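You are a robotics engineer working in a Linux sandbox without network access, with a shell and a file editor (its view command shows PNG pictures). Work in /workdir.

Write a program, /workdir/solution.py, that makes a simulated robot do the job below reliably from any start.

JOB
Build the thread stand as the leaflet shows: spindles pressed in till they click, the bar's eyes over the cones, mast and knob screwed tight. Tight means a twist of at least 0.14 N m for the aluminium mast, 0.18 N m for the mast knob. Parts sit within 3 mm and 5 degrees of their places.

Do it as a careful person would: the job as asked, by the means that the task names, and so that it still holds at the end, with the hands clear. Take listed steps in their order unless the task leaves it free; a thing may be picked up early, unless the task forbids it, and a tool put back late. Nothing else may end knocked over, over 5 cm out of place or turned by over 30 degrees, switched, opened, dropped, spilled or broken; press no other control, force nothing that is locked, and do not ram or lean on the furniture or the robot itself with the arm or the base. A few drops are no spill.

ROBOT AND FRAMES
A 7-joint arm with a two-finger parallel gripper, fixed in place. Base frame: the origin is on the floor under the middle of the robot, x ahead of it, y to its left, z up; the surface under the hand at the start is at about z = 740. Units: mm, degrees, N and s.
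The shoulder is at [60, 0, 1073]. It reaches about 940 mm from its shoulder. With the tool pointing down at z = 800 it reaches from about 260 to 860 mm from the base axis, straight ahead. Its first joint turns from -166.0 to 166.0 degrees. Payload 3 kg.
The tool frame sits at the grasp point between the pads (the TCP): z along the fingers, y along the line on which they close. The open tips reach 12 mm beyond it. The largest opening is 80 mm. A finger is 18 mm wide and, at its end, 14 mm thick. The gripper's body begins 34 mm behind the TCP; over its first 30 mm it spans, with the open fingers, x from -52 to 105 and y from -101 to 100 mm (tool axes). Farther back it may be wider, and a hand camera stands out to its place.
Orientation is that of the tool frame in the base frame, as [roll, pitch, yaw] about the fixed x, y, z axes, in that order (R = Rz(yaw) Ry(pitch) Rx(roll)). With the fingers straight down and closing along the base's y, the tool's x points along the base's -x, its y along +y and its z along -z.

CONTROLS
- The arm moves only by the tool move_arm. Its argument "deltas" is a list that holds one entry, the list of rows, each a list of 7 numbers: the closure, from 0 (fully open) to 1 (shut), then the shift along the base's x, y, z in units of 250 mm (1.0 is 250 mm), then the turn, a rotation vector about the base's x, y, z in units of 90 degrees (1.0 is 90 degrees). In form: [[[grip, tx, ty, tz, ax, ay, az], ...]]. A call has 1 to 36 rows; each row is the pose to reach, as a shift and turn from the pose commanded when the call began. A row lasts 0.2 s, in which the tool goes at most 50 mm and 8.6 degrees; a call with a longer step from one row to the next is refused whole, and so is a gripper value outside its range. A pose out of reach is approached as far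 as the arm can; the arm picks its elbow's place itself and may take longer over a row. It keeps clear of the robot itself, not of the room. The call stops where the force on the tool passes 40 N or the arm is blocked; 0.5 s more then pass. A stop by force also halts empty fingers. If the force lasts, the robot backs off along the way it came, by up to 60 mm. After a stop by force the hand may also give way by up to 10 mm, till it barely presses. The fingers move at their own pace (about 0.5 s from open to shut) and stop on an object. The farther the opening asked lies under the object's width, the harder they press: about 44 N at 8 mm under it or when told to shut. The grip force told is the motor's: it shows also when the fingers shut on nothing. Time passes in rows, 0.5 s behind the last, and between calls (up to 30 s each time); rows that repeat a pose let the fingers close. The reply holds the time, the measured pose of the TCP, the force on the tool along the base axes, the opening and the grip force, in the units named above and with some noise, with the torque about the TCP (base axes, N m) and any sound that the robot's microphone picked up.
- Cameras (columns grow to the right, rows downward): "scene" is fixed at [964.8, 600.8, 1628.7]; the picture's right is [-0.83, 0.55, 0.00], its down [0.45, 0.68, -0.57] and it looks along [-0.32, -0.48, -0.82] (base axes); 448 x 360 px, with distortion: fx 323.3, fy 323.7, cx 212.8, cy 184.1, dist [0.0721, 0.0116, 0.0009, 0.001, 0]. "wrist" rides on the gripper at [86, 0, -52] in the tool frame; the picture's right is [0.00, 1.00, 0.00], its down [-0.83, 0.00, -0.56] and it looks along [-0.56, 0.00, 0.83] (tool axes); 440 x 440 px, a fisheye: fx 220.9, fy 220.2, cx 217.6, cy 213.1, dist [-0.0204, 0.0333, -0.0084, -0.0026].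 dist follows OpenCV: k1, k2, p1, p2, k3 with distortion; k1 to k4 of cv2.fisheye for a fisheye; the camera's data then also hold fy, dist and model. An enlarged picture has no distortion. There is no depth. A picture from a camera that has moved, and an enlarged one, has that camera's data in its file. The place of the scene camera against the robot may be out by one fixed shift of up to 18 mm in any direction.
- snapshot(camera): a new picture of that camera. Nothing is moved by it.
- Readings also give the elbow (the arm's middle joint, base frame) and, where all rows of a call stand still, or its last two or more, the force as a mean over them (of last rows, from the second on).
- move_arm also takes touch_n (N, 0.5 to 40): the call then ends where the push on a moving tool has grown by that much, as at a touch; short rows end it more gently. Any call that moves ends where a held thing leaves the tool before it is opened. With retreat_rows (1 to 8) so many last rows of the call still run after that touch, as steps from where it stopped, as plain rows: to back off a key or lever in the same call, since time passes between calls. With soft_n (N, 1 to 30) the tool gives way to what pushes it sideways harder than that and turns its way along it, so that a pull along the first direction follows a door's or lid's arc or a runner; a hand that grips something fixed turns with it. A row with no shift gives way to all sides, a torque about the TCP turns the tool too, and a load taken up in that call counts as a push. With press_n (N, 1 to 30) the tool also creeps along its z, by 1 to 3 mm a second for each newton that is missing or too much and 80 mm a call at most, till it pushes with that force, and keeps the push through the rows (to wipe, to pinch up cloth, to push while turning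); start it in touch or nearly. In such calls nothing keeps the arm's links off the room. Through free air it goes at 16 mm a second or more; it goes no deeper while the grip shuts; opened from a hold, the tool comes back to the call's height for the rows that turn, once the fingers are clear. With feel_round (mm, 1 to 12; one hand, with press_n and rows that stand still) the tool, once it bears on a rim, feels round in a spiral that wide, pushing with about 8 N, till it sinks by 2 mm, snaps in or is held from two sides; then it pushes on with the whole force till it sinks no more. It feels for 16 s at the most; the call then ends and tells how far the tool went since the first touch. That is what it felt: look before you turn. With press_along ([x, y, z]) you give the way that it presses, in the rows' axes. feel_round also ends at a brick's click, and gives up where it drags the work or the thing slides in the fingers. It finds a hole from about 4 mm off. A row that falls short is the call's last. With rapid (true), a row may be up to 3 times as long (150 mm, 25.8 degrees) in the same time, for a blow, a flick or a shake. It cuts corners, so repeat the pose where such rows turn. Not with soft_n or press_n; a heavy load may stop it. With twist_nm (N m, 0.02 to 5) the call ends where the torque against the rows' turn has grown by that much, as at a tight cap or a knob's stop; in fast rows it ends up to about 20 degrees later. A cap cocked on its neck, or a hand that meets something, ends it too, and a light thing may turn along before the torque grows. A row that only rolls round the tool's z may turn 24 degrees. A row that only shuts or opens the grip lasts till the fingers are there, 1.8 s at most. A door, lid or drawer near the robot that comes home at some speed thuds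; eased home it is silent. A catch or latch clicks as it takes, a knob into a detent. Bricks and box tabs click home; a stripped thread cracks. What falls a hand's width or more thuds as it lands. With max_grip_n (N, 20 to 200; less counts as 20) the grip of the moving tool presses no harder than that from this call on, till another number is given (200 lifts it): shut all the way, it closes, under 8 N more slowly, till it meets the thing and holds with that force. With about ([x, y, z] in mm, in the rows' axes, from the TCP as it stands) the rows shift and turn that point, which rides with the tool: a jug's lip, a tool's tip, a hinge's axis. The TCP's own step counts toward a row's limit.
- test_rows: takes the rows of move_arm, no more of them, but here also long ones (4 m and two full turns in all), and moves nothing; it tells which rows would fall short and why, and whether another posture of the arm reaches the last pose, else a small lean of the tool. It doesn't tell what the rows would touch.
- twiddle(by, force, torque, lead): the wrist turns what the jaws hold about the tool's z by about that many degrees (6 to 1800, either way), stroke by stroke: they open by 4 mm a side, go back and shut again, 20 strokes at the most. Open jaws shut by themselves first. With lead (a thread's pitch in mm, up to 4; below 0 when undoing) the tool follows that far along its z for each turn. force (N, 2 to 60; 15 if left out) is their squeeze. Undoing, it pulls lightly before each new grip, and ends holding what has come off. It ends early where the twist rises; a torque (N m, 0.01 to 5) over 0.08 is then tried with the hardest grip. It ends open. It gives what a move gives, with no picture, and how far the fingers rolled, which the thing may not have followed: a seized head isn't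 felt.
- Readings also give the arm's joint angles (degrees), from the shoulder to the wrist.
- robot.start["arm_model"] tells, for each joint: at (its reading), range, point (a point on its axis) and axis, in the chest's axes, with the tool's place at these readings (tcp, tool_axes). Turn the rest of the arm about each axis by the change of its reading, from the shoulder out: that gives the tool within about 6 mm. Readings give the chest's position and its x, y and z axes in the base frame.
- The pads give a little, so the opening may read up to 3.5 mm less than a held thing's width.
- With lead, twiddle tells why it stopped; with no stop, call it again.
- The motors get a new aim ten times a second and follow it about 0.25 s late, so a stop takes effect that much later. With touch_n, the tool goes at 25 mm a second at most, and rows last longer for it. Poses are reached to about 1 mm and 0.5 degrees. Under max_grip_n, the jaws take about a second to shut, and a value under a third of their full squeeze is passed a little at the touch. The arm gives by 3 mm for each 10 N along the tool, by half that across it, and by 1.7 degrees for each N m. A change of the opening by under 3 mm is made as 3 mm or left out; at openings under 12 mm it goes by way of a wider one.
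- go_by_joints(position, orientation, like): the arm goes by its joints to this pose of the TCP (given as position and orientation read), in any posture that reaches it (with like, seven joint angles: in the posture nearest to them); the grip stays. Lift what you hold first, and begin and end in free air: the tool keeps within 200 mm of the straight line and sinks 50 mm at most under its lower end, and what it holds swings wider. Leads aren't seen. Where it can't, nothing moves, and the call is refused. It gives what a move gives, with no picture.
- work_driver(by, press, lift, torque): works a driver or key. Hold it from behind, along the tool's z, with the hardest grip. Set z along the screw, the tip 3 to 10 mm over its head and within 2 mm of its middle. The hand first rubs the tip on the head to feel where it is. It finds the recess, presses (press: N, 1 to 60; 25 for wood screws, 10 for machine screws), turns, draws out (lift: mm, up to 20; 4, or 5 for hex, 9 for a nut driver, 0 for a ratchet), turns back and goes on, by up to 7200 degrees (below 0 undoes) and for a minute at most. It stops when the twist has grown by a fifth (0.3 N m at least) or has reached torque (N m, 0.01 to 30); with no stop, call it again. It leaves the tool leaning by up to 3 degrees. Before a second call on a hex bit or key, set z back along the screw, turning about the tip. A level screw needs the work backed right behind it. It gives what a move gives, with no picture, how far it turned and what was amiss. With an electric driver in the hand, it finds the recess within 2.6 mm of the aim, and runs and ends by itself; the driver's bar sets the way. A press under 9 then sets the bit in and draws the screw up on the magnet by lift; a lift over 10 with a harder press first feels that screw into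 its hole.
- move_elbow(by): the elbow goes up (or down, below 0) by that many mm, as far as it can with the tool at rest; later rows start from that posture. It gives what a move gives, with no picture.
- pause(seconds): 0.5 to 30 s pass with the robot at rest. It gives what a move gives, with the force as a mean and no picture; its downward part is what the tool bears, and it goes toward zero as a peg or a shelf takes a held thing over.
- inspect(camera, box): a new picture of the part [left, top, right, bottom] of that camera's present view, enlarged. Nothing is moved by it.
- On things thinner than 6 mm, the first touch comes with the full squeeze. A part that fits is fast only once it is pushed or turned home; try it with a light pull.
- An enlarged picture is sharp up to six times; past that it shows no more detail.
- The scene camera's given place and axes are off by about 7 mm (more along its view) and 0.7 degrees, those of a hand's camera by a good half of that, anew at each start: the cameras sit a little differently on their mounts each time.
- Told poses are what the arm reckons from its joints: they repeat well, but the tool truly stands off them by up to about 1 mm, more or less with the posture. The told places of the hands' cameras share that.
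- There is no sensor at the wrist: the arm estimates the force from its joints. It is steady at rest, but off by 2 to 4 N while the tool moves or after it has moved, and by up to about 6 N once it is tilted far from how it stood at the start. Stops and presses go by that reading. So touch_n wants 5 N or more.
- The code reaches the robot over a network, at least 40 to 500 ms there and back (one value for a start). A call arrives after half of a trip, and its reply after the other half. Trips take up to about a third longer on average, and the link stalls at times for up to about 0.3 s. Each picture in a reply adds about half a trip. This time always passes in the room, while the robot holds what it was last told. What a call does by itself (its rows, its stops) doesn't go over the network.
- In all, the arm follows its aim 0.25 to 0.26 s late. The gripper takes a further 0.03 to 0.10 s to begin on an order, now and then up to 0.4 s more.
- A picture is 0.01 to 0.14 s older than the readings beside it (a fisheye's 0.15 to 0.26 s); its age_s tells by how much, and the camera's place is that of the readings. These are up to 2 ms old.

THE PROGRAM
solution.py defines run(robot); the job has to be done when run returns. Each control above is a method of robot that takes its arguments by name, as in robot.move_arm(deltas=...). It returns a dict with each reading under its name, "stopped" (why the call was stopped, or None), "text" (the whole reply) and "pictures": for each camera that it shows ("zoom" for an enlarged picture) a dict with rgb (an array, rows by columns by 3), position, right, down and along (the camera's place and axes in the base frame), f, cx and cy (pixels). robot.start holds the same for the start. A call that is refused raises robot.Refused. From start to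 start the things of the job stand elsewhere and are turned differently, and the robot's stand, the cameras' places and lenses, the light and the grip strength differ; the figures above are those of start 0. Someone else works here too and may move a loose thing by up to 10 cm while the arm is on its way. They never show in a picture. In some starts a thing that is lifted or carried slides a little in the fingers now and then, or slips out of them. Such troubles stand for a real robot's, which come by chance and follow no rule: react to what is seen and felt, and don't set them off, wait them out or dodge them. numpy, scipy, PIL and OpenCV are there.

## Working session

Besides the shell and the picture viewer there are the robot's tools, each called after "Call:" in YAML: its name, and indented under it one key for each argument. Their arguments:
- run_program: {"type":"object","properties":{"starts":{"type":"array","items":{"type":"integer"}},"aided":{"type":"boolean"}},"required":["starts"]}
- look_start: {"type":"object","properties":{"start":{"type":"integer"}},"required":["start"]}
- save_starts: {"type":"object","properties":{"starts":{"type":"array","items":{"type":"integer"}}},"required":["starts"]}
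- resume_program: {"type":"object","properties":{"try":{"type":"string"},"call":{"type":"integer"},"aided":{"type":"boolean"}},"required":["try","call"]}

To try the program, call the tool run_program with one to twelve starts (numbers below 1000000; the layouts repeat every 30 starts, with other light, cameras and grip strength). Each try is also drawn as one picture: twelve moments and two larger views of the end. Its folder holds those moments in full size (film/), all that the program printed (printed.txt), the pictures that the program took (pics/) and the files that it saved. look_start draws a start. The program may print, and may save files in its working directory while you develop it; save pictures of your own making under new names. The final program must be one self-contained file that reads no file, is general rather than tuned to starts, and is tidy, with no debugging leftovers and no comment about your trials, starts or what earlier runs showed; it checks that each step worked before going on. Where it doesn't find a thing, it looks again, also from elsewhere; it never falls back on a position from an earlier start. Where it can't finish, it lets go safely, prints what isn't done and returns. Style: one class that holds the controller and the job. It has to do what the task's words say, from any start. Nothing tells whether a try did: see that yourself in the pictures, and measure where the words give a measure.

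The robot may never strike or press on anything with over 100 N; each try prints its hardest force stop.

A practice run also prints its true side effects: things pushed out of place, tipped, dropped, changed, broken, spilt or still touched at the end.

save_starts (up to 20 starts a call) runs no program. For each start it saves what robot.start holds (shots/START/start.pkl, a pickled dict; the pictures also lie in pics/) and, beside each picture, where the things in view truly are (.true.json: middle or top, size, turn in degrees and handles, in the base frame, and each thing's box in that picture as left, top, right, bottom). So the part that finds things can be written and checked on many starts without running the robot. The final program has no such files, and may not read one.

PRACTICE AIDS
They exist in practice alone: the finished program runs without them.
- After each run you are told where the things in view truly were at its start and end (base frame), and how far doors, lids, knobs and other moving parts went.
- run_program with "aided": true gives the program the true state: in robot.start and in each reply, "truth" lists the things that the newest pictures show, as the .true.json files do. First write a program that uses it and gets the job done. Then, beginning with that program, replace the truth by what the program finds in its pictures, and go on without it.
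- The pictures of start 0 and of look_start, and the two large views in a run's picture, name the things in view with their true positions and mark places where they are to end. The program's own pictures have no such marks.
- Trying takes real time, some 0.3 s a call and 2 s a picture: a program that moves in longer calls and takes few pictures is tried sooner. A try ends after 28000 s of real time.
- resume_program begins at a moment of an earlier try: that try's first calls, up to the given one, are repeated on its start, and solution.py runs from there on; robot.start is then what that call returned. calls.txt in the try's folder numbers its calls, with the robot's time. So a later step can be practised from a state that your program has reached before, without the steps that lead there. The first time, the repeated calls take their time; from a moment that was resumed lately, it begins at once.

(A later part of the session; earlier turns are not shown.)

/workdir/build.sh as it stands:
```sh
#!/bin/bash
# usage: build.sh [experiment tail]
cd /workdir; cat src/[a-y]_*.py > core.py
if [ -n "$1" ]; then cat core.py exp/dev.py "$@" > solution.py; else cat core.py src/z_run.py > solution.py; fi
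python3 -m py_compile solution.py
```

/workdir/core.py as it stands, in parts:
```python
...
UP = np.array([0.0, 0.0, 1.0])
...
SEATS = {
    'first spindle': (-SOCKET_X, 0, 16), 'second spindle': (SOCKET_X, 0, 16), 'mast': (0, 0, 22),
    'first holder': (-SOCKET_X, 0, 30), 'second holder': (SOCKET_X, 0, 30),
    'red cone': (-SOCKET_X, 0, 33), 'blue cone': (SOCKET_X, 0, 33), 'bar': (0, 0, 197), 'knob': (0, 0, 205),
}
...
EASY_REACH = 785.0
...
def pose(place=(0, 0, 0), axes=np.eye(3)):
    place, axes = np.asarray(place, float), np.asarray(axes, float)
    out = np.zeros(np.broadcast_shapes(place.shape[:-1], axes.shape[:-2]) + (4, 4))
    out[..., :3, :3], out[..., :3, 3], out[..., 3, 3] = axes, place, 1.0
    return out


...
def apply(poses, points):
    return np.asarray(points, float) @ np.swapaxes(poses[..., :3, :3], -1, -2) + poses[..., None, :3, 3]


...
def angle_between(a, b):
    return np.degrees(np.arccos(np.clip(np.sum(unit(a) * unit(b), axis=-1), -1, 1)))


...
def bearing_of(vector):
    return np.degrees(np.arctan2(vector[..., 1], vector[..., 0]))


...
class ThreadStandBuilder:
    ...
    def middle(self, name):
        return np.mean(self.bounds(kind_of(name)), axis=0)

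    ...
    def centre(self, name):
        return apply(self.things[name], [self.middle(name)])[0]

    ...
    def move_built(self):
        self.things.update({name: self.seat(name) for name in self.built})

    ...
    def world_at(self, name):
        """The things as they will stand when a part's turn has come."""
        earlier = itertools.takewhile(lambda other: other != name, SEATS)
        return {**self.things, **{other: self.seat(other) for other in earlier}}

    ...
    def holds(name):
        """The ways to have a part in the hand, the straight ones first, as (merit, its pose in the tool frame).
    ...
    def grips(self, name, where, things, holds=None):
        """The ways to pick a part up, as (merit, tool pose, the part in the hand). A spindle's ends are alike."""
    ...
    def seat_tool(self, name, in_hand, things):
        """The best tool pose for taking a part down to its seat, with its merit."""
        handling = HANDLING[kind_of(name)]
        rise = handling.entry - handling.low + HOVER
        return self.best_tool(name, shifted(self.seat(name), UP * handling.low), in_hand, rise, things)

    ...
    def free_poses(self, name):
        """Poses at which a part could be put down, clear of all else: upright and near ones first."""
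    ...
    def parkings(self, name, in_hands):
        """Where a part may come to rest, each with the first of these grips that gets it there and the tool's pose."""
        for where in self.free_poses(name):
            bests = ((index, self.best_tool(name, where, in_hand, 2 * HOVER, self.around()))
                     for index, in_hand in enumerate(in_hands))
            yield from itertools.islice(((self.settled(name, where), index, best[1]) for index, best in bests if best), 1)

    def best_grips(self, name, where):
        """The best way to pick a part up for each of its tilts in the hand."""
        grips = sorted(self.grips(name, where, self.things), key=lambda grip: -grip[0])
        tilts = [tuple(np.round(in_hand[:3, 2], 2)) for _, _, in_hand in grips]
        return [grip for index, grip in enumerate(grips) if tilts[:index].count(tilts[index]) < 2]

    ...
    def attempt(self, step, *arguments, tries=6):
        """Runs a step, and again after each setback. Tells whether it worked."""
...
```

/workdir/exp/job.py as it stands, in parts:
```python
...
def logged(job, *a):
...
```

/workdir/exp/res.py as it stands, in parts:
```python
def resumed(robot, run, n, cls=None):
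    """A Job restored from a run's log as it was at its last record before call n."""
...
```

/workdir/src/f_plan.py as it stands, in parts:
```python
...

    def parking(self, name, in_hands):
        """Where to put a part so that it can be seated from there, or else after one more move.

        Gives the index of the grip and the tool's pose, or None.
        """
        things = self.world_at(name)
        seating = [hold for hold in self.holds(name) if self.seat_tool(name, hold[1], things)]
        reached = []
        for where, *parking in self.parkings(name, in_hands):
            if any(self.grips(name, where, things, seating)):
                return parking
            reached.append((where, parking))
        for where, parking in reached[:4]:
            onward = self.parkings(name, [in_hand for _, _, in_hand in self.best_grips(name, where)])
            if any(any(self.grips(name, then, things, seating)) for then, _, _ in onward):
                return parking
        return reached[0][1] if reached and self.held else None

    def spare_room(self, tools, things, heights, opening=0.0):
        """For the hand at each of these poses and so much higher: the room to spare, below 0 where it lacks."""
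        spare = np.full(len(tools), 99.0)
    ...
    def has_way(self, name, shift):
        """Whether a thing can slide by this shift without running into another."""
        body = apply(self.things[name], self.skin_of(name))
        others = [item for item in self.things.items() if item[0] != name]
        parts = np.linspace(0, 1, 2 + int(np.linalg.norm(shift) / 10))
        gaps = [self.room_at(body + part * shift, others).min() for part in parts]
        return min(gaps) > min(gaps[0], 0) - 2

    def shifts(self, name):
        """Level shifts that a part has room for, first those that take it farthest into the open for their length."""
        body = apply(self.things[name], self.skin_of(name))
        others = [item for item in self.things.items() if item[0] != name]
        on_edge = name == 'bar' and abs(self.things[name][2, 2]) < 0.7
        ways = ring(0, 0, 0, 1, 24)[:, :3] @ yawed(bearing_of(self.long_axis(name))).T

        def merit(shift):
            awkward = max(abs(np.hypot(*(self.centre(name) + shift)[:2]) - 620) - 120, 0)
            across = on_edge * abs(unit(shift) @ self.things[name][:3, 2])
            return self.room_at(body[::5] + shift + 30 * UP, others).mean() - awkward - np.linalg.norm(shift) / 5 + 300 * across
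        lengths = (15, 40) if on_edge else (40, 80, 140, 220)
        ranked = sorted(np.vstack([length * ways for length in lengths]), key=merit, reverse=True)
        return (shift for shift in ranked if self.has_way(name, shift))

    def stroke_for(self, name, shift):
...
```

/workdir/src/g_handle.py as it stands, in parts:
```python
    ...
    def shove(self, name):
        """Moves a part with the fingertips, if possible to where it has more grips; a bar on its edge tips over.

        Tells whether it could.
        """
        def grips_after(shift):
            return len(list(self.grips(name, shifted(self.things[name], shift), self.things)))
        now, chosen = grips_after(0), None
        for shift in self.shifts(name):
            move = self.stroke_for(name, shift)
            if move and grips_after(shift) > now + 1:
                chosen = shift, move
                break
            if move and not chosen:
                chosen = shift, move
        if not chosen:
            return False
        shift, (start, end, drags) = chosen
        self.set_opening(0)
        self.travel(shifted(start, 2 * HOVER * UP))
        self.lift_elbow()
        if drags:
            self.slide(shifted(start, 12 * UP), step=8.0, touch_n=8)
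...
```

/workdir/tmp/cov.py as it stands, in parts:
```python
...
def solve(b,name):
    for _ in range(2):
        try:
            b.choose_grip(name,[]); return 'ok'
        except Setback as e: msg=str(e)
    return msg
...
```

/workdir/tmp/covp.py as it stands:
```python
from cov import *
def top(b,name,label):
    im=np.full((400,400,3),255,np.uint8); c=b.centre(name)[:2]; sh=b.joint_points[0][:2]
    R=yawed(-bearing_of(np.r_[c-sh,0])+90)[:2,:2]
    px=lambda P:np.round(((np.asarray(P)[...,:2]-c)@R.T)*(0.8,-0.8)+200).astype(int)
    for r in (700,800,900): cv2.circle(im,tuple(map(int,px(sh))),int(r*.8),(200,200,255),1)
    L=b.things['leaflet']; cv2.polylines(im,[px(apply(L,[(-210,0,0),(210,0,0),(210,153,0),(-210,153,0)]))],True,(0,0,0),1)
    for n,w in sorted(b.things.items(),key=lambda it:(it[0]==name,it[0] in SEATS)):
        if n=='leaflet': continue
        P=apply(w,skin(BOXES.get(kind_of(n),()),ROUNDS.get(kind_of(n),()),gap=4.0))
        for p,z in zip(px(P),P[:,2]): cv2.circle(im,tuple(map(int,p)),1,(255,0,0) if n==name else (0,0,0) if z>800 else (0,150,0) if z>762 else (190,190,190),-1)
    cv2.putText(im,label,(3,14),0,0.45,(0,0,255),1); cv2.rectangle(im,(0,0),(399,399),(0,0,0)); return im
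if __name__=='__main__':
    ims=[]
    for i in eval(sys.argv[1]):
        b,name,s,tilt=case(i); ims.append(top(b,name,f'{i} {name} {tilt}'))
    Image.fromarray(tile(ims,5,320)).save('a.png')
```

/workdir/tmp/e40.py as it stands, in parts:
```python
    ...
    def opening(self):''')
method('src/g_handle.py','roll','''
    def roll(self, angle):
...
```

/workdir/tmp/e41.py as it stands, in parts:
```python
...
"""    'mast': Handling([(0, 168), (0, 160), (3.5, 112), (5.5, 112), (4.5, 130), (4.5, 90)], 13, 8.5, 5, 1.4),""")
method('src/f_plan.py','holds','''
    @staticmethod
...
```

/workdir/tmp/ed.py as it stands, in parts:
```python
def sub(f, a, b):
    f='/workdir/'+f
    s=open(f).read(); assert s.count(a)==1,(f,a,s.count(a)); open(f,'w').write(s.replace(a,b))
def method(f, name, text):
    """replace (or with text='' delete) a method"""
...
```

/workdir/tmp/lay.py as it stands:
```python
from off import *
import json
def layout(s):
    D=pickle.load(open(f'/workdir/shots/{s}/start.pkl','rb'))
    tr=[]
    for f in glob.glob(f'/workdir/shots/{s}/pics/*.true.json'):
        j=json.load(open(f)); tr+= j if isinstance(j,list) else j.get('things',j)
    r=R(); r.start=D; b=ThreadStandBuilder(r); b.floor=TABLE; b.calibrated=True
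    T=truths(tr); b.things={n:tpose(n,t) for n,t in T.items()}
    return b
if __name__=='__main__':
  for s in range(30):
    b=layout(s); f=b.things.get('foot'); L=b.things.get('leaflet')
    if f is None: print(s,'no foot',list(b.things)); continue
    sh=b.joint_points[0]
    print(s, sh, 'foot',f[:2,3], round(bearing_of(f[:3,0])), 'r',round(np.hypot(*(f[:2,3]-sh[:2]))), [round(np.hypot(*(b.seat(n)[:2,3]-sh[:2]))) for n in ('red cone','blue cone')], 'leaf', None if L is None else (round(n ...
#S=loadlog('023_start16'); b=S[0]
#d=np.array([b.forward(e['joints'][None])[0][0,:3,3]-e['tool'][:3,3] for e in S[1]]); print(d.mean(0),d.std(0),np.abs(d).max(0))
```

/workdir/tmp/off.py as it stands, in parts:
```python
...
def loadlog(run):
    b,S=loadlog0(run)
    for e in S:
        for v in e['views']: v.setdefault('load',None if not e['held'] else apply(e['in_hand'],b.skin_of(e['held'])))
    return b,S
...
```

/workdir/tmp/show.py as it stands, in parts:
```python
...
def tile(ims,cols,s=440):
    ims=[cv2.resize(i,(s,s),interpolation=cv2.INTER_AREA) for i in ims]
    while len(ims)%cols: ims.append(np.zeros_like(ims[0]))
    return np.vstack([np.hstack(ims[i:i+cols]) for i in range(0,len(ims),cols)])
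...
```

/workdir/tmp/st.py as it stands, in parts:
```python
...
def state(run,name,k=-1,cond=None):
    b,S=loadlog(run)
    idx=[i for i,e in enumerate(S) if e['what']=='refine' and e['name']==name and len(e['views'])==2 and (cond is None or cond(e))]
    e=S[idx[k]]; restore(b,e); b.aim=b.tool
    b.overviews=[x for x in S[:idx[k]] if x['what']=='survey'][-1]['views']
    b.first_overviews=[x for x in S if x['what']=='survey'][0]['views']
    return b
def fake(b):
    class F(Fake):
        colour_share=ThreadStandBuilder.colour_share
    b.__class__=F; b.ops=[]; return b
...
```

View /workdir/runs/052_start26/film.png

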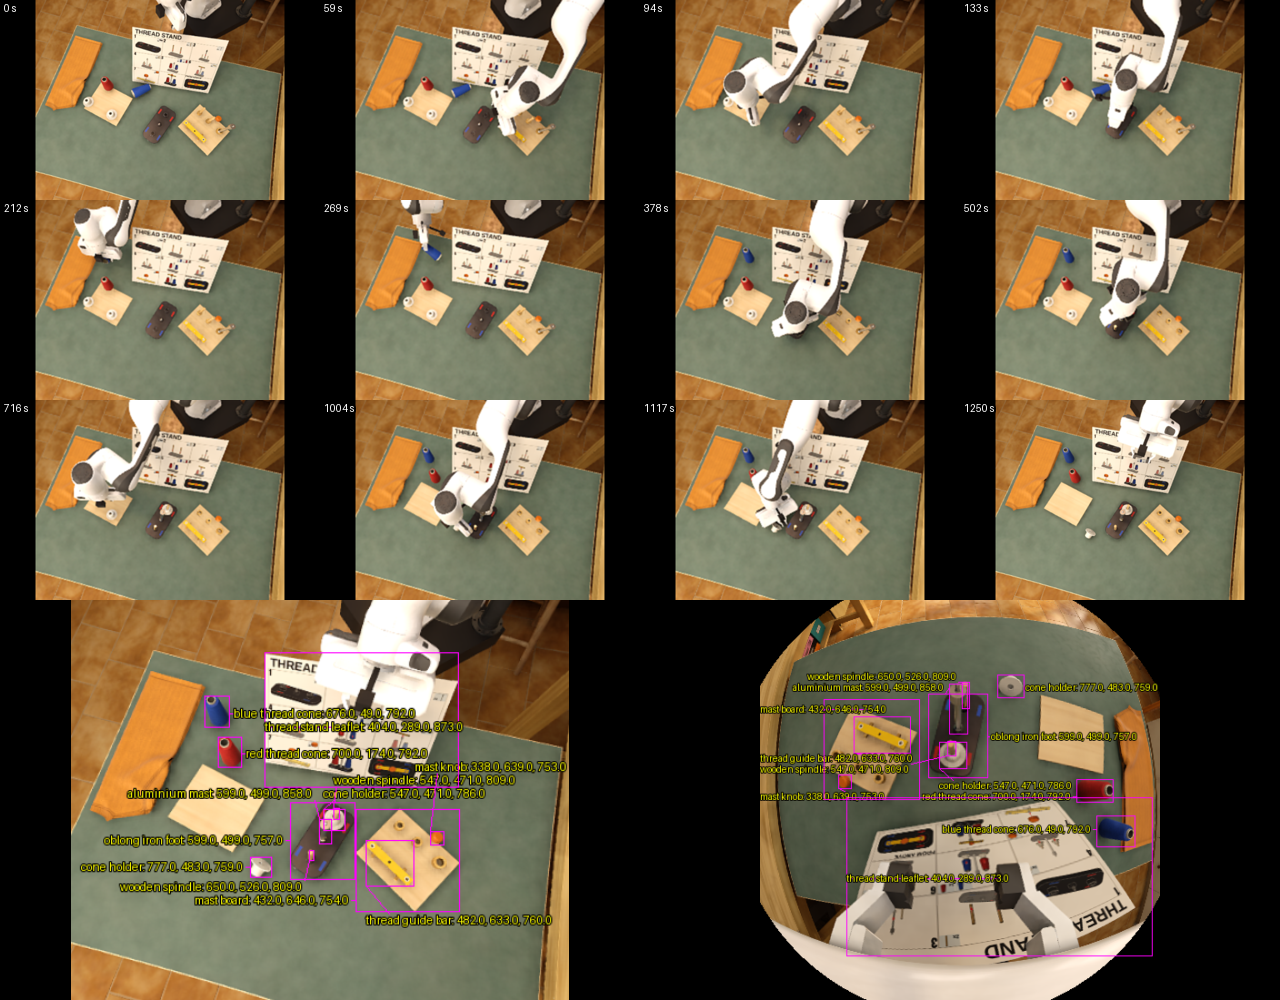

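```bash
cd /workdir/tmp; grep -v '^  #' ../runs/052_start26/full.txt | grep -n 'second holder' | cut -c1-190 | head -30; cat > an26.py <<'E'
from st import *
b,S=loadlog('052_start26'); name='second holder'
idx=[i for i,e in enumerate(S) if e['what']=='refine' and e['name']==name and len(e['views'])==2]
ims=[]
for k in range(len(idx)):
    b=fake(state('052_start26',name,k))
    c=b.centre(name)
    if abs(b.things[name][2,2])>0.7: continue
    t0=time.process_time()
    gs=list(b.grips(name,b.things[name],b.things))
    print(k,S[idx[k]]['n'],c,b.things[name][:3,2],'r',round(np.hypot(*(c-b.joint_points[0])[:2])),' grips',[(round(angle_between(ih[:3,2],-UP)),np.linalg.inv(ih)[:3,3].round().tolist(),round(m)) for m,t,ih in gs],round(time.process_time()-t0,1))
    ims.append(top(b,name,str(k)))
    if len(ims)>=6: break
Image.fromarray(tile(ims,3,400)).save('a.png')
E
python3 an26.py
```

```text
7:[24s cpu 13] search second holder 0.57 (array([808.46, 347.26, 775.41]), array([-0.02, -0.01,  1.  ]))
20:[24s cpu 18] survey second holder at [808.46 347.26 775.41] tilt 1.2 yaw -0.0 err [-1.54  1.26 11.41] true yaw 122.0
31:[74s cpu 24] make_ready second holder
32:[89s cpu 26] refine second holder True [0.71] at [809.72 346.55 764.28] tilt 0.0 yaw -0.1 err [-0.28  0.55  0.28] true yaw 122.0
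33:[94s cpu 27] refine second holder True [0.7, 0.64] at [809.77 346.67 764.15] tilt 0.0 yaw -0.1 err [-0.23  0.67  0.15] true yaw 122.0
37:[140s cpu 32] refine second holder True [0.69] at [809.63 346.67 764.11] tilt 0.0 yaw -0.1 err [-0.37  0.67  0.11] true yaw 122.0
38:[145s cpu 32] refine second holder True [0.69, 0.65] at [809.58 346.7  764.  ] tilt 0.0 yaw -0.1 err [-0.42  0.7  -0.  ] true yaw 122.0
122:[712s cpu 108] MOUNT second holder
123:[716s cpu 109] refine second holder True [0.7] at [809.99 346.29 763.88] tilt 0.0 yaw -0.1 err [-0.01  0.29 -0.12] true yaw 122.0
124:[721s cpu 109] refine second holder True [0.7, 0.65] at [810.05 346.4  763.75] tilt 0.0 yaw -0.1 err [ 0.05  0.4  -0.25] true yaw 122.0
125:[721s cpu 111] take second holder point [ 0. -0. 32.] tilt 12.0 tool [810.05 346.4  779.75] lean (array([  5.05, -10.89,   0.  ]), np.float64(-155.11486257436647))
126:[730s cpu 112] refine second holder True [0.68, 0.65, 0.57] at [809.99 346.48 763.92] tilt 0.0 yaw -0.1 err [-0.01  0.48 -0.08] true yaw 122.0
128:[745s cpu 112] MOUNT second holder
129:[762s cpu 117] search second holder 0.54 (array([744.21, 447.66, 762.81]), array([ 0.07,  0.9 , -0.42]))
143:[762s cpu 119] survey second holder at [744.21 447.66 762.81] tilt 115.1 yaw 174.1 err [-0.79  1.66  2.81] true yaw 177.0
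144:[773s cpu 119] refine second holder True [0.67] at [745.14 447.25 762.11] tilt 115.7 yaw 174.9 err [0.14 1.25 2.11] true yaw 177.0
145:[780s cpu 120] refine second holder True [0.66, 0.69] at [744.63 446.56 759.2 ] tilt 116.0 yaw 175.0 err [-0.37  0.56 -0.8 ] true yaw 177.0
146:[841s cpu 156] refine second holder False [0.01] at [711.09 468.35 759.2 ] tilt 116.0 yaw 175.0 err [ 3.09  2.35 -0.8 ] true yaw -85.0
147:[861s cpu 161] search second holder 0.57 (array([708.13, 467.4 , 760.39]), array([ 0.73,  0.51, -0.45]))
160:[861s cpu 162] survey second holder at [708.13 467.4  760.39] tilt 116.7 yaw 121.1 err [0.13 1.4  0.39] true yaw -85.0
161:[871s cpu 162] refine second holder True [0.67] at [708.85 467.39 763.09] tilt 115.4 yaw 120.3 err [0.85 1.39 3.09] true yaw -85.0
162:[878s cpu 162] refine second holder True [0.7, 0.59] at [707.91 466.6  759.89] tilt 115.6 yaw 120.4 err [-0.09  0.6  -0.11] true yaw -85.0
163:[922s cpu 175] refine second holder False [0.0] at [747.82 469.24 759.89] tilt 115.6 yaw 120.4 err [29.82 -0.76  0.89] true yaw -85.0
164:[943s cpu 180] search second holder 0.56 (array([718.14, 471.27, 759.81]), array([ 0.79,  0.43, -0.44]))
177:[943s cpu 180] survey second holder at [718.14 471.27 759.81] tilt 116.2 yaw 118.8 err [0.14 1.27 0.81] true yaw -85.0
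178:[952s cpu 181] refine second holder True [0.61] at [719.02 471.49 762.27] tilt 114.7 yaw 118.5 err [1.02 1.49 3.27] true yaw -85.0
179:[959s cpu 182] refine second holder True [0.64, 0.59] at [718.19 470.88 759.68] tilt 114.7 yaw 118.6 err [0.19 0.88 0.68] true yaw -85.0
180:[1004s cpu 196] refine second holder False [0.0] at [758.17 469.68 759.68] tilt 114.7 yaw 118.6 err [34.17 -0.32  0.68] true yaw -89.0
181:[1023s cpu 201] search second holder 0.58 (array([724.58, 471.28, 758.95]), array([ 0.84,  0.32, -0.43]))
194:[1023s cpu 201] survey second holder at [724.58 471.28 758.95] tilt 115.6 yaw 109.9 err [ 0.58  1.28 -0.05] true yaw -89.0
3 286 [744.63 446.56 759.2 ] [ 0.05  0.9  -0.44] r 817  grips [(135, [0.0, -0.0, 12.0], -7), (135, [-0.0, -0.0, 12.0], -1), (155, [0.0, -0.0, 12.0], -3)] 0.8
4 311 [707.91 466.6  759.89] [ 0.75  0.5  -0.43] r 798  grips [] 0.8
5 337 [718.19 470.88 759.68] [ 0.8   0.43 -0.42] r 809  grips [] 0.8
6 362 [723.35 470.86 759.53] [ 0.83  0.37 -0.42] r 813  grips [] 0.8
7 375 [736.29 473.14 759.55] [ 0.84  0.35 -0.41] r 825  grips [] 0.8
8 389 [756.18 471.07 759.64] [ 0.89  0.18 -0.41] r 840  grips [] 0.8
```

View /workdir/tmp/a.png

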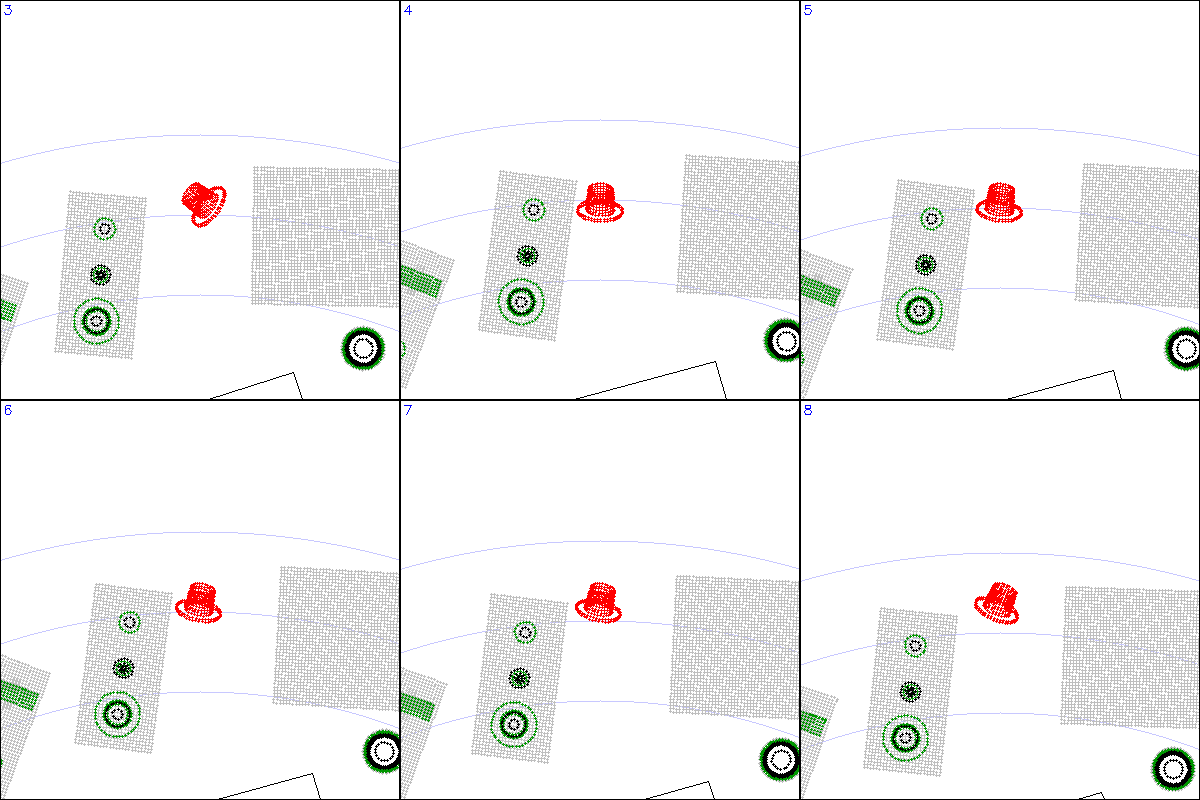

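```bash
cd /workdir/tmp; cat > an26b.py <<'E'
from st import *
name='second holder'
b=fake(state('052_start26',name,3))
gs=b.best_grips(name,b.things[name])
print([(round(angle_between(ih[:3,2],-UP)),ih[:3,2].round(2).tolist()) for m,t,ih in gs])
things=b.world_at(name)
seating=[h for h in b.holds(name) if b.seat_tool(name,h[1],things)]
print('seating',[(round(angle_between(ih[:3,2],-UP)),ih[0,2].round(2),np.linalg.inv(ih)[:3,3].round().tolist()) for m,ih in seating])
print('places',{tuple((w@pose(b.middle(name)))[:2,3].round(-1)) for w in b.free_poses(name)})
t0=time.process_time()
reached=list(b.parkings(name,[g[2] for g in gs]))
for where,i,tool in reached:
    c=apply(where,[b.middle(name)])[0]
    print(c.round(),round(angle_between(where[:3,2],UP)),round((bearing_of(where[:3,2])-bearing_of(c))%360),i,'direct',any(b.grips(name,where,things,seating)),'ngrips',sorted({round(angle_between(g[2][:3,2],-UP)) for g in b.grips(name,where,b.things)}))
print(time.process_time()-t0)
E
python3 an26b.py
```

```text
[(135, [-0.71, -0.0, 0.71]), (155, [0.42, -0.0, 0.91]), (135, [0.71, -0.0, 0.71])]
seating [(0, np.float64(0.0), [0.0, -0.0, 28.0]), (0, np.float64(0.0), [0.0, -0.0, 32.0]), (0, np.float64(0.0), [0.0, -0.0, 22.0]), (6, np.float64(0.1), [0.0, -0.0, 28.0]), (6, np.float64(-0.1), [-0.0, -0.0, 28.0]), (6, np.float64(0.1), [0.0, -0.0, 32.0]), (6, np.float64(-0.1), [0.0, -0.0, 32.0]), (6, np.float64(0.1), [-0.0, -0.0, 22.0]), (6, np.float64(-0.1), [0.0, -0.0, 22.0]), (12, np.float64(0.21), [-0.0, -0.0, 28.0]), (12, np.float64(-0.21), [0.0, -0.0, 28.0]), (12, np.float64(0.21), [0.0, -0.0, 32.0]), (12, np.float64(-0.21), [0.0, -0.0, 32.0])]
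places {(np.float64(800.0), np.float64(280.0)), (np.float64(740.0), np.float64(310.0)), (np.float64(790.0), np.float64(220.0)), (np.float64(850.0), np.float64(260.0)), (np.float64(800.0), np.float64(340.0)), (np.float64(150.0), np.float64(520.0)), (np.float64(200.0), np.float64(600.0)), (np.float64(680.0), np.float64(380.0))}
[800. 343. 767.] 115 45 0 direct False ngrips [135, 155]
[800. 343. 767.] 115 315 0 direct False ngrips [135, 155]
[800. 343. 767.] 115 0 0 direct False ngrips [135]
[853. 259. 767.] 115 45 0 direct False ngrips [135, 155]
[853. 259. 767.] 115 315 0 direct False ngrips [135, 155]
[853. 259. 767.] 115 0 0 direct False ngrips [135]
[797. 282. 767.] 115 90 0 direct False ngrips [90, 115, 135]
[797. 282. 767.] 115 270 0 direct False ngrips [90, 115, 135]
[797. 282. 767.] 115 45 0 direct False ngrips [115, 135, 155]
[797. 282. 767.] 115 315 0 direct False ngrips [115, 135, 155]
[797. 282. 767.] 115 0 0 direct False ngrips [115, 135]
[741. 306. 767.] 115 90 0 direct False ngrips [75, 90, 115, 135]
[741. 306. 767.] 115 270 0 direct False ngrips [90, 115, 135, 155]
[741. 306. 767.] 115 45 2 direct False ngrips [115, 135]
[741. 306. 767.] 115 315 0 direct False ngrips [115, 135]
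[741. 306. 767.] 115 0 0 direct False ngrips [115, 135]
[675. 375. 759.] 115 135 0 direct False ngrips [90, 115, 135]
[675. 375. 759.] 115 90 0 direct False ngrips [90, 115, 135, 155]
[675. 375. 759.] 115 270 0 direct False ngrips [75, 90, 115, 135]
[675. 375. 759.] 115 45 0 direct False ngrips [115, 135, 155]
[675. 375. 759.] 115 315 0 direct False ngrips [90, 115, 135]
[675. 375. 759.] 115 0 0 direct False ngrips [115, 135]
[200. 600. 759.] 115 180 0 direct False ngrips [90, 115, 135, 155]
[200. 600. 759.] 115 135 0 direct False ngrips [60, 75, 90, 115, 135, 155]
[200. 600. 759.] 115 225 0 direct False ngrips [75, 90, 115, 135, 155]
[200. 600. 759.] 115 90 0 direct False ngrips [60, 75, 90, 115, 135, 155]
[200. 600. 759.] 115 270 1 direct False ngrips [60, 75, 90, 115, 135, 155]
[200. 600. 759.] 115 45 0 direct False ngrips [60, 75, 90, 115, 135, 155]
[200. 600. 759.] 115 315 0 direct False ngrips [60, 75, 90, 115, 135, 155]
[200. 600. 759.] 115 0 0 direct False ngrips [75, 90, 115, 135, 155]
[794. 221. 767.] 115 270 1 direct False ngrips [155]
[794. 221. 767.] 115 45 0 direct False ngrips [115, 135]
[794. 221. 767.] 115 0 2 direct False ngrips [115, 135]
[150. 525. 759.] 115 180 0 direct False ngrips [90, 115, 135, 155]
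[150. 525. 759.] 115 135 0 direct False ngrips [60, 75, 90, 115, 135, 155]
[150. 525. 759.] 115 225 0 direct False ngrips [115, 135, 155]
[150. 525. 759.] 115 90 0 direct False ngrips [60, 75, 90, 115, 135]
[150. 525. 759.] 115 270 1 direct False ngrips [90, 115, 135, 155]
[150. 525. 759.] 115 45 0 direct False ngrips [60, 75, 90, 115, 135]
[150. 525. 759.] 115 315 0 direct False ngrips [60, 75, 90, 115, 135, 155]
35.506995180000004
```

```bash
cd /workdir/tmp; cat ed.py; cat covs.sh; cat fails.txt | head -60; nproc; cp -r ../src ../src_bak_0330
```

```text
def sub(f, a, b):
    f='/workdir/'+f
    s=open(f).read(); assert s.count(a)==1,(f,a,s.count(a)); open(f,'w').write(s.replace(a,b))
def method(f, name, text):
    """replace (or with text='' delete) a method"""
    import re
    f='/workdir/'+f
    s=open(f).read()
    m=re.search(r'(    @\w+\n)?    def %s\(.*?(?=\n\n    (?:@|def |# ---)|\n*\Z)'%name, s, re.S)
    assert m,(f,name)
    text=text.strip('\n')
    s=s[:m.start()]+text+s[m.end():] if text else s[:m.start()]+s[m.end()+2:]
    open(f,'w').write(s)
sed -E 's/(first|second|red|blue)_//' $1 | awk '{k=$3" "$4; n[k]++; if($5=="FAIL")f[k]++} END{for(k in n)print k, f[k]+0"/"n[k]}' | sort
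192,132,175,80,166,3,63,158,98,72,55,46,183,5,108,138,43,86,152,178,92,32,203,135,23,160,100,131,105,51,25,205,102,164,96,59,24,101,16,144,41,204,84,161,
2
```

```bash
cd /workdir/tmp; cat > e1.py <<'E'
from ed import *
method('src/f_plan.py','parking','''
    def parking(self, name, in_hands):
        """Where to put a part so that it can be seated from there, or after one more move, or else has more grips.

        Gives the index of the grip and the tool's pose, or None.
        """
        things = self.world_at(name)
        seating = [hold for hold in self.holds(name) if self.seat_tool(name, hold[1], things)]
        reached = []
        for where, *parking in self.parkings(name, in_hands):
            if any(self.grips(name, where, things, seating)):
                return parking
            reached.append((where, parking))
        reached = [([in_hand for _, _, in_hand in self.best_grips(name, where)], parking) for where, parking in reached]
        reached.sort(key=lambda option: -len(option[0]))
        for regrips, parking in reached[:4]:
            if any(any(self.grips(name, then, things, seating)) for then, _, _ in self.parkings(name, regrips)):
                return parking
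        return reached[0][1] if reached and (self.held or len(reached[0][0]) > len(in_hands) + 1) else None
''')
sub('src/f_plan.py','''        return (shift for shift in ranked if self.has_way(name, shift))
''','''        outward = (self.centre(name) - self.joint_points[0]) * (1, 1, 0)
        farthest = max(EASY_REACH, np.linalg.norm(outward) + 2)
        return (shift for shift in ranked if np.linalg.norm(outward + shift) < farthest and self.has_way(name, shift))
''')
E
python3 e1.py; cd ..; ./build.sh; cd tmp; cat > an26c.py <<'E'
from st import *
name='second holder'
for k in (3,4,5):
    b=fake(state('052_start26',name,k)); t0=time.process_time()
    print(k,solve(b,name),b.ops,b.centre(name),b.things[name][:3,2],round(time.process_time()-t0),flush=True)
E
timeout 550 python3 an26c.py
```

```text
3 ok ['pick second holder', 'pick second holder'] [205.32 615.97 756.25] [0. 0. 1.] 47
4 the second holder cannot be gripped [] [707.91 466.6  759.89] [ 0.75  0.5  -0.43] 9
5 the second holder cannot be gripped [] [718.19 470.88 759.68] [ 0.8   0.43 -0.42] 8
```

```bash
cd /workdir
cat > exp/x.py <<'E'
def run(robot):
    b = resumed(robot, '052_start26', 286)
    def job():
        for name in list(SEATS)[4:]:
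            if not b.attempt(b.mount, name): break
            b.built.append(name); b.move_built()
        b.attempt(b.finish, tries=2)
        print('RESULT', b.built[-1])
    b.run = job
    logged(b)
E
./build.sh exp/job.py exp/res.py exp/x.py; sed -n 283,290p runs/052_start26/calls.txt | cut -c1-150
cd tmp; (timeout 3000 python3 cov.py "[$(cat fails.txt)]" > cov3.txt 2>&1 &) ; sleep 1; ls cov*.txt
```

```text
283 772.9 s inspect
284 776.6 s move_arm
285 779.8 s move_arm
286 780.1 s inspect
287 811.8 s move_arm
288 815.4 s move_arm
289 818.8 s move_arm
290 822.2 s move_arm
cov0.txt
cov1.txt
cov2.txt
cov3.txt
```

Call:
resume_program:
  try: "052_start26"
  call: 286
  aided: true

```text
start 26: the program ran to its end; ended at 1553 s after 254 calls; force stops 0; side effects: none; picture: runs/053_start26/film.png
truly, at the start (base frame, mm): oblong iron foot middle [619.0, 514.0, 757.0], turned 25.0 degrees; cone holder middle [886.0, 222.0, 764.0], turned -12.0 degrees; red thread cone middle [753.0, 198.0, 800.0], turned 70.0 degrees; cone holder middle [810.0, 346.0, 764.0], turned 122.0 degrees; blue thread cone middle [609.0, 308.0, 762.0], turned 106.0 degrees; thread guide bar middle [482.0, 633.0, 760.0], turned 105.0 degrees; wooden spindle middle [407.0, 566.0, 800.0], turned 105.0 degrees; wooden spindle middle [391.0, 624.0, 800.0], turned 105.0 degrees; aluminium mast middle [373.0, 694.0, 844.0], turned 105.0 degrees; mast knob middle [338.0, 639.0, 753.0], turned 128.0 degrees; thread stand leaflet middle [404.0, 289.0, 873.0], turned 141.0 degrees
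truly, at the end (base frame, mm): oblong iron foot middle [599.0, 499.0, 757.0], turned 28.0 degrees; cone holder middle [547.0, 471.0, 786.0], turned 31.0 degrees; red thread cone middle [547.0, 472.0, 825.0], turned -128.0 degrees; cone holder middle [650.0, 526.0, 786.0], turned -31.0 degrees; blue thread cone middle [651.0, 526.0, 825.0], turned -151.0 degrees; thread guide bar middle [599.0, 498.0, 941.0], turned 28.0 degrees; wooden spindle middle [547.0, 471.0, 809.0], turned 88.0 degrees; aluminium mast middle [599.0, 499.0, 858.0], turned 83.0 degrees; mast knob middle [599.0, 499.0, 953.0], turned 118.0 degrees; thread stand leaflet middle [404.0, 289.0, 873.0], turned 141.0 degrees; mast board middle [432.0, 646.0, 754.0], turned 105.0 degrees
the second holder is not in the fingers. | the second holder does not go into its place. | RESULT knob
```

```bash
cd /workdir; grep -v '^  #' runs/053_start26/full.txt | grep -v survey | cut -c1-190 | head -50; cat tmp/cov3.txt | awk '{print $5}' | sort | uniq -c;  cat tmp/cov2.txt | awk '{print $5}' | sort | uniq -c
```

```text
[780s cpu 1] MOUNT second holder
[782s cpu 1] refine second holder True [0.69] at [744.72 446.55 759.46] tilt 118.1 yaw 174.7 err [-0.28  0.55 -0.54] true yaw 177.0
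[788s cpu 2] refine second holder True [0.7, 0.53] at [744.75 446.41 759.58] tilt 115.8 yaw 174.5 err [-0.25  0.41 -0.42] true yaw 177.0
[788s cpu 46] take second holder point [-0. -0. 12.] tilt 135.0 tool [744.53 442.82 761.32] lean (array([19.17, -1.64,  0.  ]), np.float64(-93.21597097693521))
[830s cpu 46] refine second holder True [0.71, 0.51, 0.44] at [744.75 446.4  759.94] tilt 115.8 yaw 174.8 err [-0.25  0.4  -0.06] true yaw 177.0
Setback: the second holder is not in the fingers.
[842s cpu 46] MOUNT second holder
[844s cpu 47] refine second holder True [0.66] at [735.57 433.59 759.69] tilt 114.5 yaw 171.2 err [-0.43  0.59  0.69] true yaw 179.0
[849s cpu 47] refine second holder True [0.66, 0.54] at [735.61 433.7  759.47] tilt 114.9 yaw 170.9 err [-0.39  0.7   0.47] true yaw 179.0
[849s cpu 91] take second holder point [-0. -0. 12.] tilt 135.0 tool [735.1  430.11 761.15] lean (array([19.72, -4.55,  0.  ]), np.float64(-96.55441588299561))
[888s cpu 92] refine second holder True [0.66, 0.53, 0.47] at [735.63 433.7  759.29] tilt 115.0 yaw 170.9 err [-0.37  0.7   0.29] true yaw 179.0
[899s cpu 92] put_down second holder [212.69 606.35 765.54]
       seen 0.47 1 1 [ 0.32 -0.39 -0.09] [-0.01 -0.87 -0.01]
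[910s cpu 93] check_hold second holder shift [0. 0. 0.] turn [0. 0. 0.] score 0.32 at [199.67 599.35 784.1 ] tilt 114.8 yaw -153.3 err [-0.33  0.35  0.1 ] true yaw -58.0
[922s cpu 93] refine second holder True [0.77] at [200.23 599.94 760.06] tilt 115.4 yaw -153.3 err [0.23 0.94 0.06] true yaw -58.0
[927s cpu 94] refine second holder True [0.77, 0.61] at [200.21 599.99 759.97] tilt 115.7 yaw -153.3 err [ 0.21  0.99 -0.03] true yaw -58.0
[927s cpu 99] take second holder point [-0. -0. 12.] tilt 60.0 tool [203.45 601.57 761.71] lean (array([ 24.7 , -49.93,   0.  ]), np.float64(25.971661910737495))
[943s cpu 99] refine second holder True [0.77, 0.61, 0.48] at [200.2  600.02 759.98] tilt 115.7 yaw -153.3 err [ 0.2   1.02 -0.02] true yaw -58.0
[953s cpu 99] put_down second holder [203.23 609.69 758.19]
       seen 0.15 1 141 [-1.2  -0.91  0.63] [-0.01 -0.63  0.01]
       seen 0.10 2 141 [-0.64 -0.49  0.2 ] [-0.01 -1.28  0.01]
[962s cpu 101] check_hold second holder shift [-0.  0.  0.] turn [0. 0. 0.] score 0.1 at [200.25 600.   820.01] tilt 40.0 yaw 71.4 err [ 0.25 -0.    0.01] true yaw -30.0
[975s cpu 102] refine second holder True [0.79] at [201.3  600.25 755.88] tilt 0.0 yaw -0.3 err [ 0.3   1.25 -0.12] true yaw -33.0
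[980s cpu 102] refine second holder True [0.79, 0.79] at [201.33 600.27 755.91] tilt 0.0 yaw -0.3 err [ 0.33  1.27 -0.09] true yaw -33.0
[980s cpu 102] take second holder point [ 0. -0. 28.] tilt 0.0 tool [201.33 600.27 767.91] lean (array([ 0., -0.,  0.]), np.float64(-20.253045104270637))
[988s cpu 103] refine second holder True [0.78, 0.79, 0.75] at [201.29 600.27 755.97] tilt 0.0 yaw -0.3 err [ 0.29  1.27 -0.03] true yaw -33.0
[1008s cpu 104] refine foot True [0.63] at [599.29 499.07 757.6 ] tilt 0.0 yaw 27.8 err [0.29 0.07 0.6 ] true yaw 28.0
       seen 0.32 1 1 [-0.02 -0.38  6.  ] [ 0.02 -0.06  0.  ]
       seen 0.10 2 1 [-0.04  0.07  5.15] [ 0.   -0.11  0.  ]
       seen 0.10 2 141 [-0.04  0.07  5.15] [ 0.   -0.11  0.  ]
[1012s cpu 105] check_hold second holder shift [0. 0. 0.] turn [0. 0. 0.] score 0.02 at [649.39 527.63 926.77] tilt 0.1 yaw -122.0 err [-0.61 -0.37  5.77] true yaw -136.0
[1012s cpu 105] lower second holder [650.6  526.09 835.33] (array([ 0., -0.,  0.]), np.float64(-122.23118812216258)) foot at [599.29 499.07 757.6 ] tilt 0.0 yaw 27.8 err [0.29 0.07 0.6 ] tru
Setback: the second holder does not go into its place.
[1022s cpu 105] MOUNT second holder
[1024s cpu 106] refine foot True [0.62] at [598.94 499.22 757.6 ] tilt 0.0 yaw 27.8 err [-0.06  0.22  0.6 ] true yaw 28.0
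       seen 0.27 1 141 [-0.28  0.15  5.16] [-0.06  3.88  0.  ]
       seen 0.21 2 141 [-0.29  0.04  5.17] [-0.07  3.91 -0.  ]
[1028s cpu 107] check_hold second holder shift [-0.29  0.04  5.17] turn [-0.07  3.91 -0.  ] score 0.36 at [650.15 525.12 922.03] tilt 3.8 yaw -122.5 err [-0.85  0.12  0.03] true yaw -137.0
[1037s cpu 108] refine foot True [0.59] at [599.38 499.91 757.6 ] tilt 0.0 yaw 27.9 err [0.38 0.91 0.6 ] true yaw 28.0
       seen 0.26 1 141 [ 0.09 -0.31  5.53] [-0.04  4.09  0.  ]
[1037s cpu 108] check_hold second holder shift [0. 0. 0.] turn [ 0.  0. -0.] score 0.29 at [649.94 525.98 903.03] tilt 0.2 yaw -17.2 err [-0.06  0.98  0.03] true yaw -32.0
[1037s cpu 108] lower second holder [651.29 526.85 840.47] (array([ 1.22,  3.71, -0.  ]), np.float64(-17.14864898730651)) foot at [599.38 499.91 757.6 ] tilt 0.0 yaw 27.9 err [0.38 0.91 0.6 
[1054s cpu 109] refine second holder True [0.73] at [650.33 526.78 786.51] tilt 0.0 yaw 27.9 err [0.33 0.78 0.51] true yaw -32.0
[1064s cpu 109] refine second holder True [0.66, 0.67] at [649.89 526.93 785.89] tilt 0.0 yaw 27.9 err [-0.11  0.93 -0.11] true yaw -32.0
[1064s cpu 109] off_seat second holder (np.float64(0.8083731571550823), np.float64(0.00011459665254114654), np.float64(0.0))
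[1064s cpu 109] MOUNT red cone
[1070s cpu 110] refine red cone True [0.74] at [699.8  174.73 791.29] tilt 0.0 yaw -106.0 err [-0.2   0.73 -0.71] true yaw 69.0
[1075s cpu 111] refine red cone True [0.73, 0.71] at [699.72 175.29 792.13] tilt 0.0 yaw -106.0 err [-0.28  1.29  0.13] true yaw 69.0
[1075s cpu 111] take red cone point [ 0. -0. 86.] tilt 0.0 tool [699.72 175.29 825.63] lean (array([-0., -0.,  0.]), np.float64(-171.00131134741827))
[1083s cpu 112] refine red cone True [0.73, 0.7, 0.63] at [699.83 175.13 791.95] tilt 0.0 yaw -106.0 err [-0.17  1.13 -0.05] true yaw 69.0
     17 FAIL
     27 OK
     15 FAIL
     29 OK
```

View /workdir/runs/053_start26/film.png

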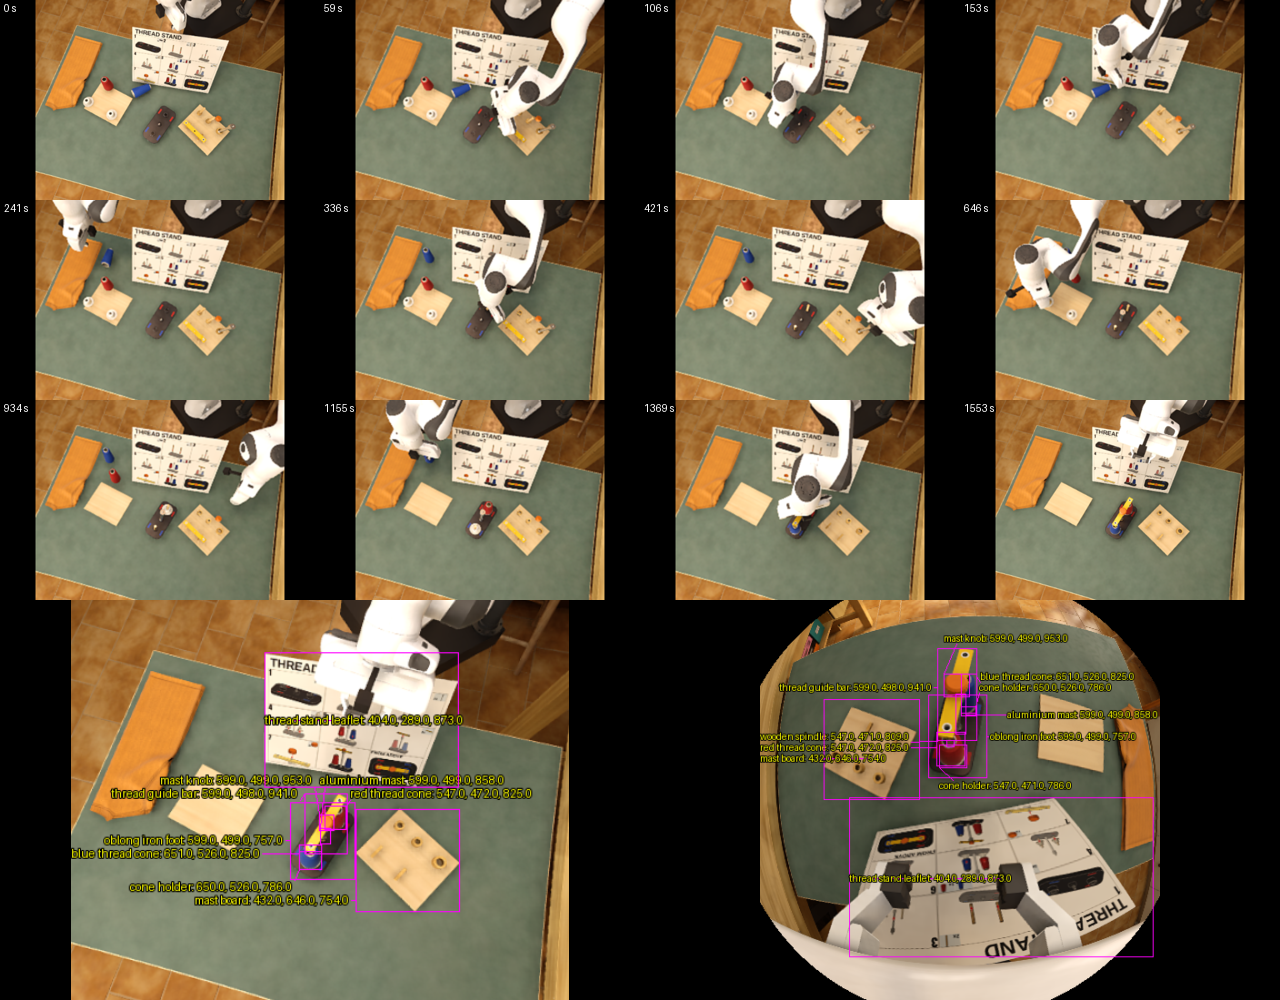

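```bash
cd /workdir/tmp; join <(sort cov2.txt | awk '{print $1,$5}') <(sort cov3.txt| awk '{print $1,$5}') | awk '$2!=$3{print $1}' > d.txt; for i in $(cat d.txt); do grep "^$i " cov2.txt cov3.txt | cut -c1-220; done; grep FAIL cov3.txt | cut -c1-150
```

```text
cov2.txt:23 3 first_spindle 90 OK r=799 leaf=[ 113. -208.] foot=[ 23. 125.] z=746 42s ['shove']
cov3.txt:23 3 first_spindle 90 FAIL r=799 leaf=[ 113. -208.] foot=[ 23. 125.] z=746 43s []
cov2.txt:55 15 bar 90 OK r=870 leaf=[  96. -381.] foot=[  82. -173.] z=750 30s ['shove']
cov3.txt:55 15 bar 90 FAIL r=870 leaf=[  96. -381.] foot=[  82. -173.] z=750 49s ['shove']
3 3 bar 0 FAIL r=903 leaf=[ 303. -274.] foot=[ 23. 327.] z=744 44s []
63 3 bar 0 FAIL r=946 leaf=[ 205. -343.] foot=[120. 256.] z=744 36s []
55 15 bar 90 FAIL r=870 leaf=[  96. -381.] foot=[  82. -173.] z=750 49s ['shove']
183 3 bar 90 FAIL r=885 leaf=[  33. -298.] foot=[134.  79.] z=750 20s []
5 5 blue_cone 95 FAIL r=834 leaf=[-152. -291.] foot=[-176.  -31.] z=762 13s []
108 8 blue_cone 95 FAIL r=879 leaf=[-236. -373.] foot=[ 216. -167.] z=762 14s []
138 18 first_holder 115 FAIL r=538 leaf=[-86. -41.] foot=[-57. -66.] z=759 14s []
23 3 first_spindle 90 FAIL r=799 leaf=[ 113. -208.] foot=[ 23. 125.] z=746 43s []
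100 0 first_spindle 90 FAIL r=864 leaf=[ -56. -400.] foot=[-133.  -94.] z=746 29s []
131 11 knob 180 FAIL r=533 leaf=[ 77. -25.] foot=[127.  10.] z=748 11s []
105 5 knob 180 FAIL r=592 leaf=[ 33. -57.] foot=[106.  64.] z=748 17s []
102 2 mast 89 FAIL r=877 leaf=[ 221. -333.] foot=[-169. -176.] z=751 7s ['shove']
164 4 second_holder 0 FAIL r=922 leaf=[-362. -314.] foot=[-358.   19.] z=756 14s []
204 4 second_spindle 90 FAIL r=872 leaf=[  44. -341.] foot=[ 34. -91.] z=746 27s []
84 4 second_spindle 90 FAIL r=934 leaf=[ 152. -392.] foot=[ 129. -164.] z=746 35s []
161 1 second_spindle 90 FAIL r=935 leaf=[ -15. -461.] foot=[ 35. 185.] z=746 25s []
203 3 first_spindle 90 FAIL r=636 leaf=[140. -39.] foot=[-145.   96.] z=746 491s ['shove', 'shove', 'shove', 'shove', 'shove', 'shove', 'shove', 'shov
```

```bash
cd /workdir/tmp; cat > e2.py <<'E'
from ed import *
sub('src/f_plan.py','''        outward = (self.centre(name) - self.joint_points[0]) * (1, 1, 0)
        farthest = max(EASY_REACH, np.linalg.norm(outward) + 2)
        return (shift for shift in ranked if np.linalg.norm(outward + shift) < farthest and self.has_way(name, shift))
''','''        return (shift for shift in ranked if self.has_way(name, shift))
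''')
sub('src/g_handle.py','''        now, chosen = grips_after(0), None
''','''        now, chosen = grips_after(0), None
        outward = (self.centre(name) - self.joint_points[0]) * (1, 1, 0)
''')
sub('src/g_handle.py','''            if move and not chosen:
''','''            if move and not chosen and np.linalg.norm(outward + shift) < max(EASY_REACH, np.linalg.norm(outward) + 16):
''')
E
python3 e2.py; cd ..; ./build.sh; cd tmp; timeout 560 python3 cov.py "[23,55,132,175]"; cat norm.py | head -30
```

```text
55 15 bar 90 OK r=870 leaf=[  96. -381.] foot=[  82. -173.] z=750 27s ['shove']
132 12 bar 0 OK r=652 leaf=[ -55. -148.] foot=[57. 31.] z=760 3s []
175 15 bar 0 OK r=714 leaf=[ -35. -240.] foot=[-49. -33.] z=760 1s []
23 3 first_spindle 90 FAIL r=799 leaf=[ 113. -208.] foot=[ 23. 125.] z=746 76s []
import os; os.environ['OMP_NUM_THREADS']='1'; os.environ['OPENBLAS_NUM_THREADS']='1'
from cov import *
def one(s):
    b=layout(s); b.__class__=Fake; b.ops=[]; b.overviews=[]; b.aim=b.tool
    if 'rack' not in b.things and 'mast' in b.things: b.things['rack']=b.things['mast']@pose(-np.array(ON_RACK['mast'],float))
    out=[]; t0=time.process_time()
    for name in SEATS:
        if name not in b.things: out.append(name+' ?'); continue
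        try: b.make_ready(name)
        except Setback as e: out.append('READY:'+str(e))
    for name in SEATS:
        if name not in b.things: continue
        try:
            tool,ih,_=b.choose_grip(name,[])
            out.append(f"{name[:1]}{kind_of(name)[:1]}:{angle_between(ih[:3,2],-UP):.0f}/{np.linalg.inv(ih)[0,3]:.0f},{np.linalg.inv(ih)[2,3]:.0f}")
        except Setback as e: out.append('FAIL:'+str(e))
        b.built.append(name); b.move_built()
    print(s,f'{time.process_time()-t0:.0f}s',' '.join(out),b.ops,flush=True)
if __name__=='__main__':
    from multiprocessing import Pool
    with Pool(2) as P: list(P.imap(one,range(20)))
```

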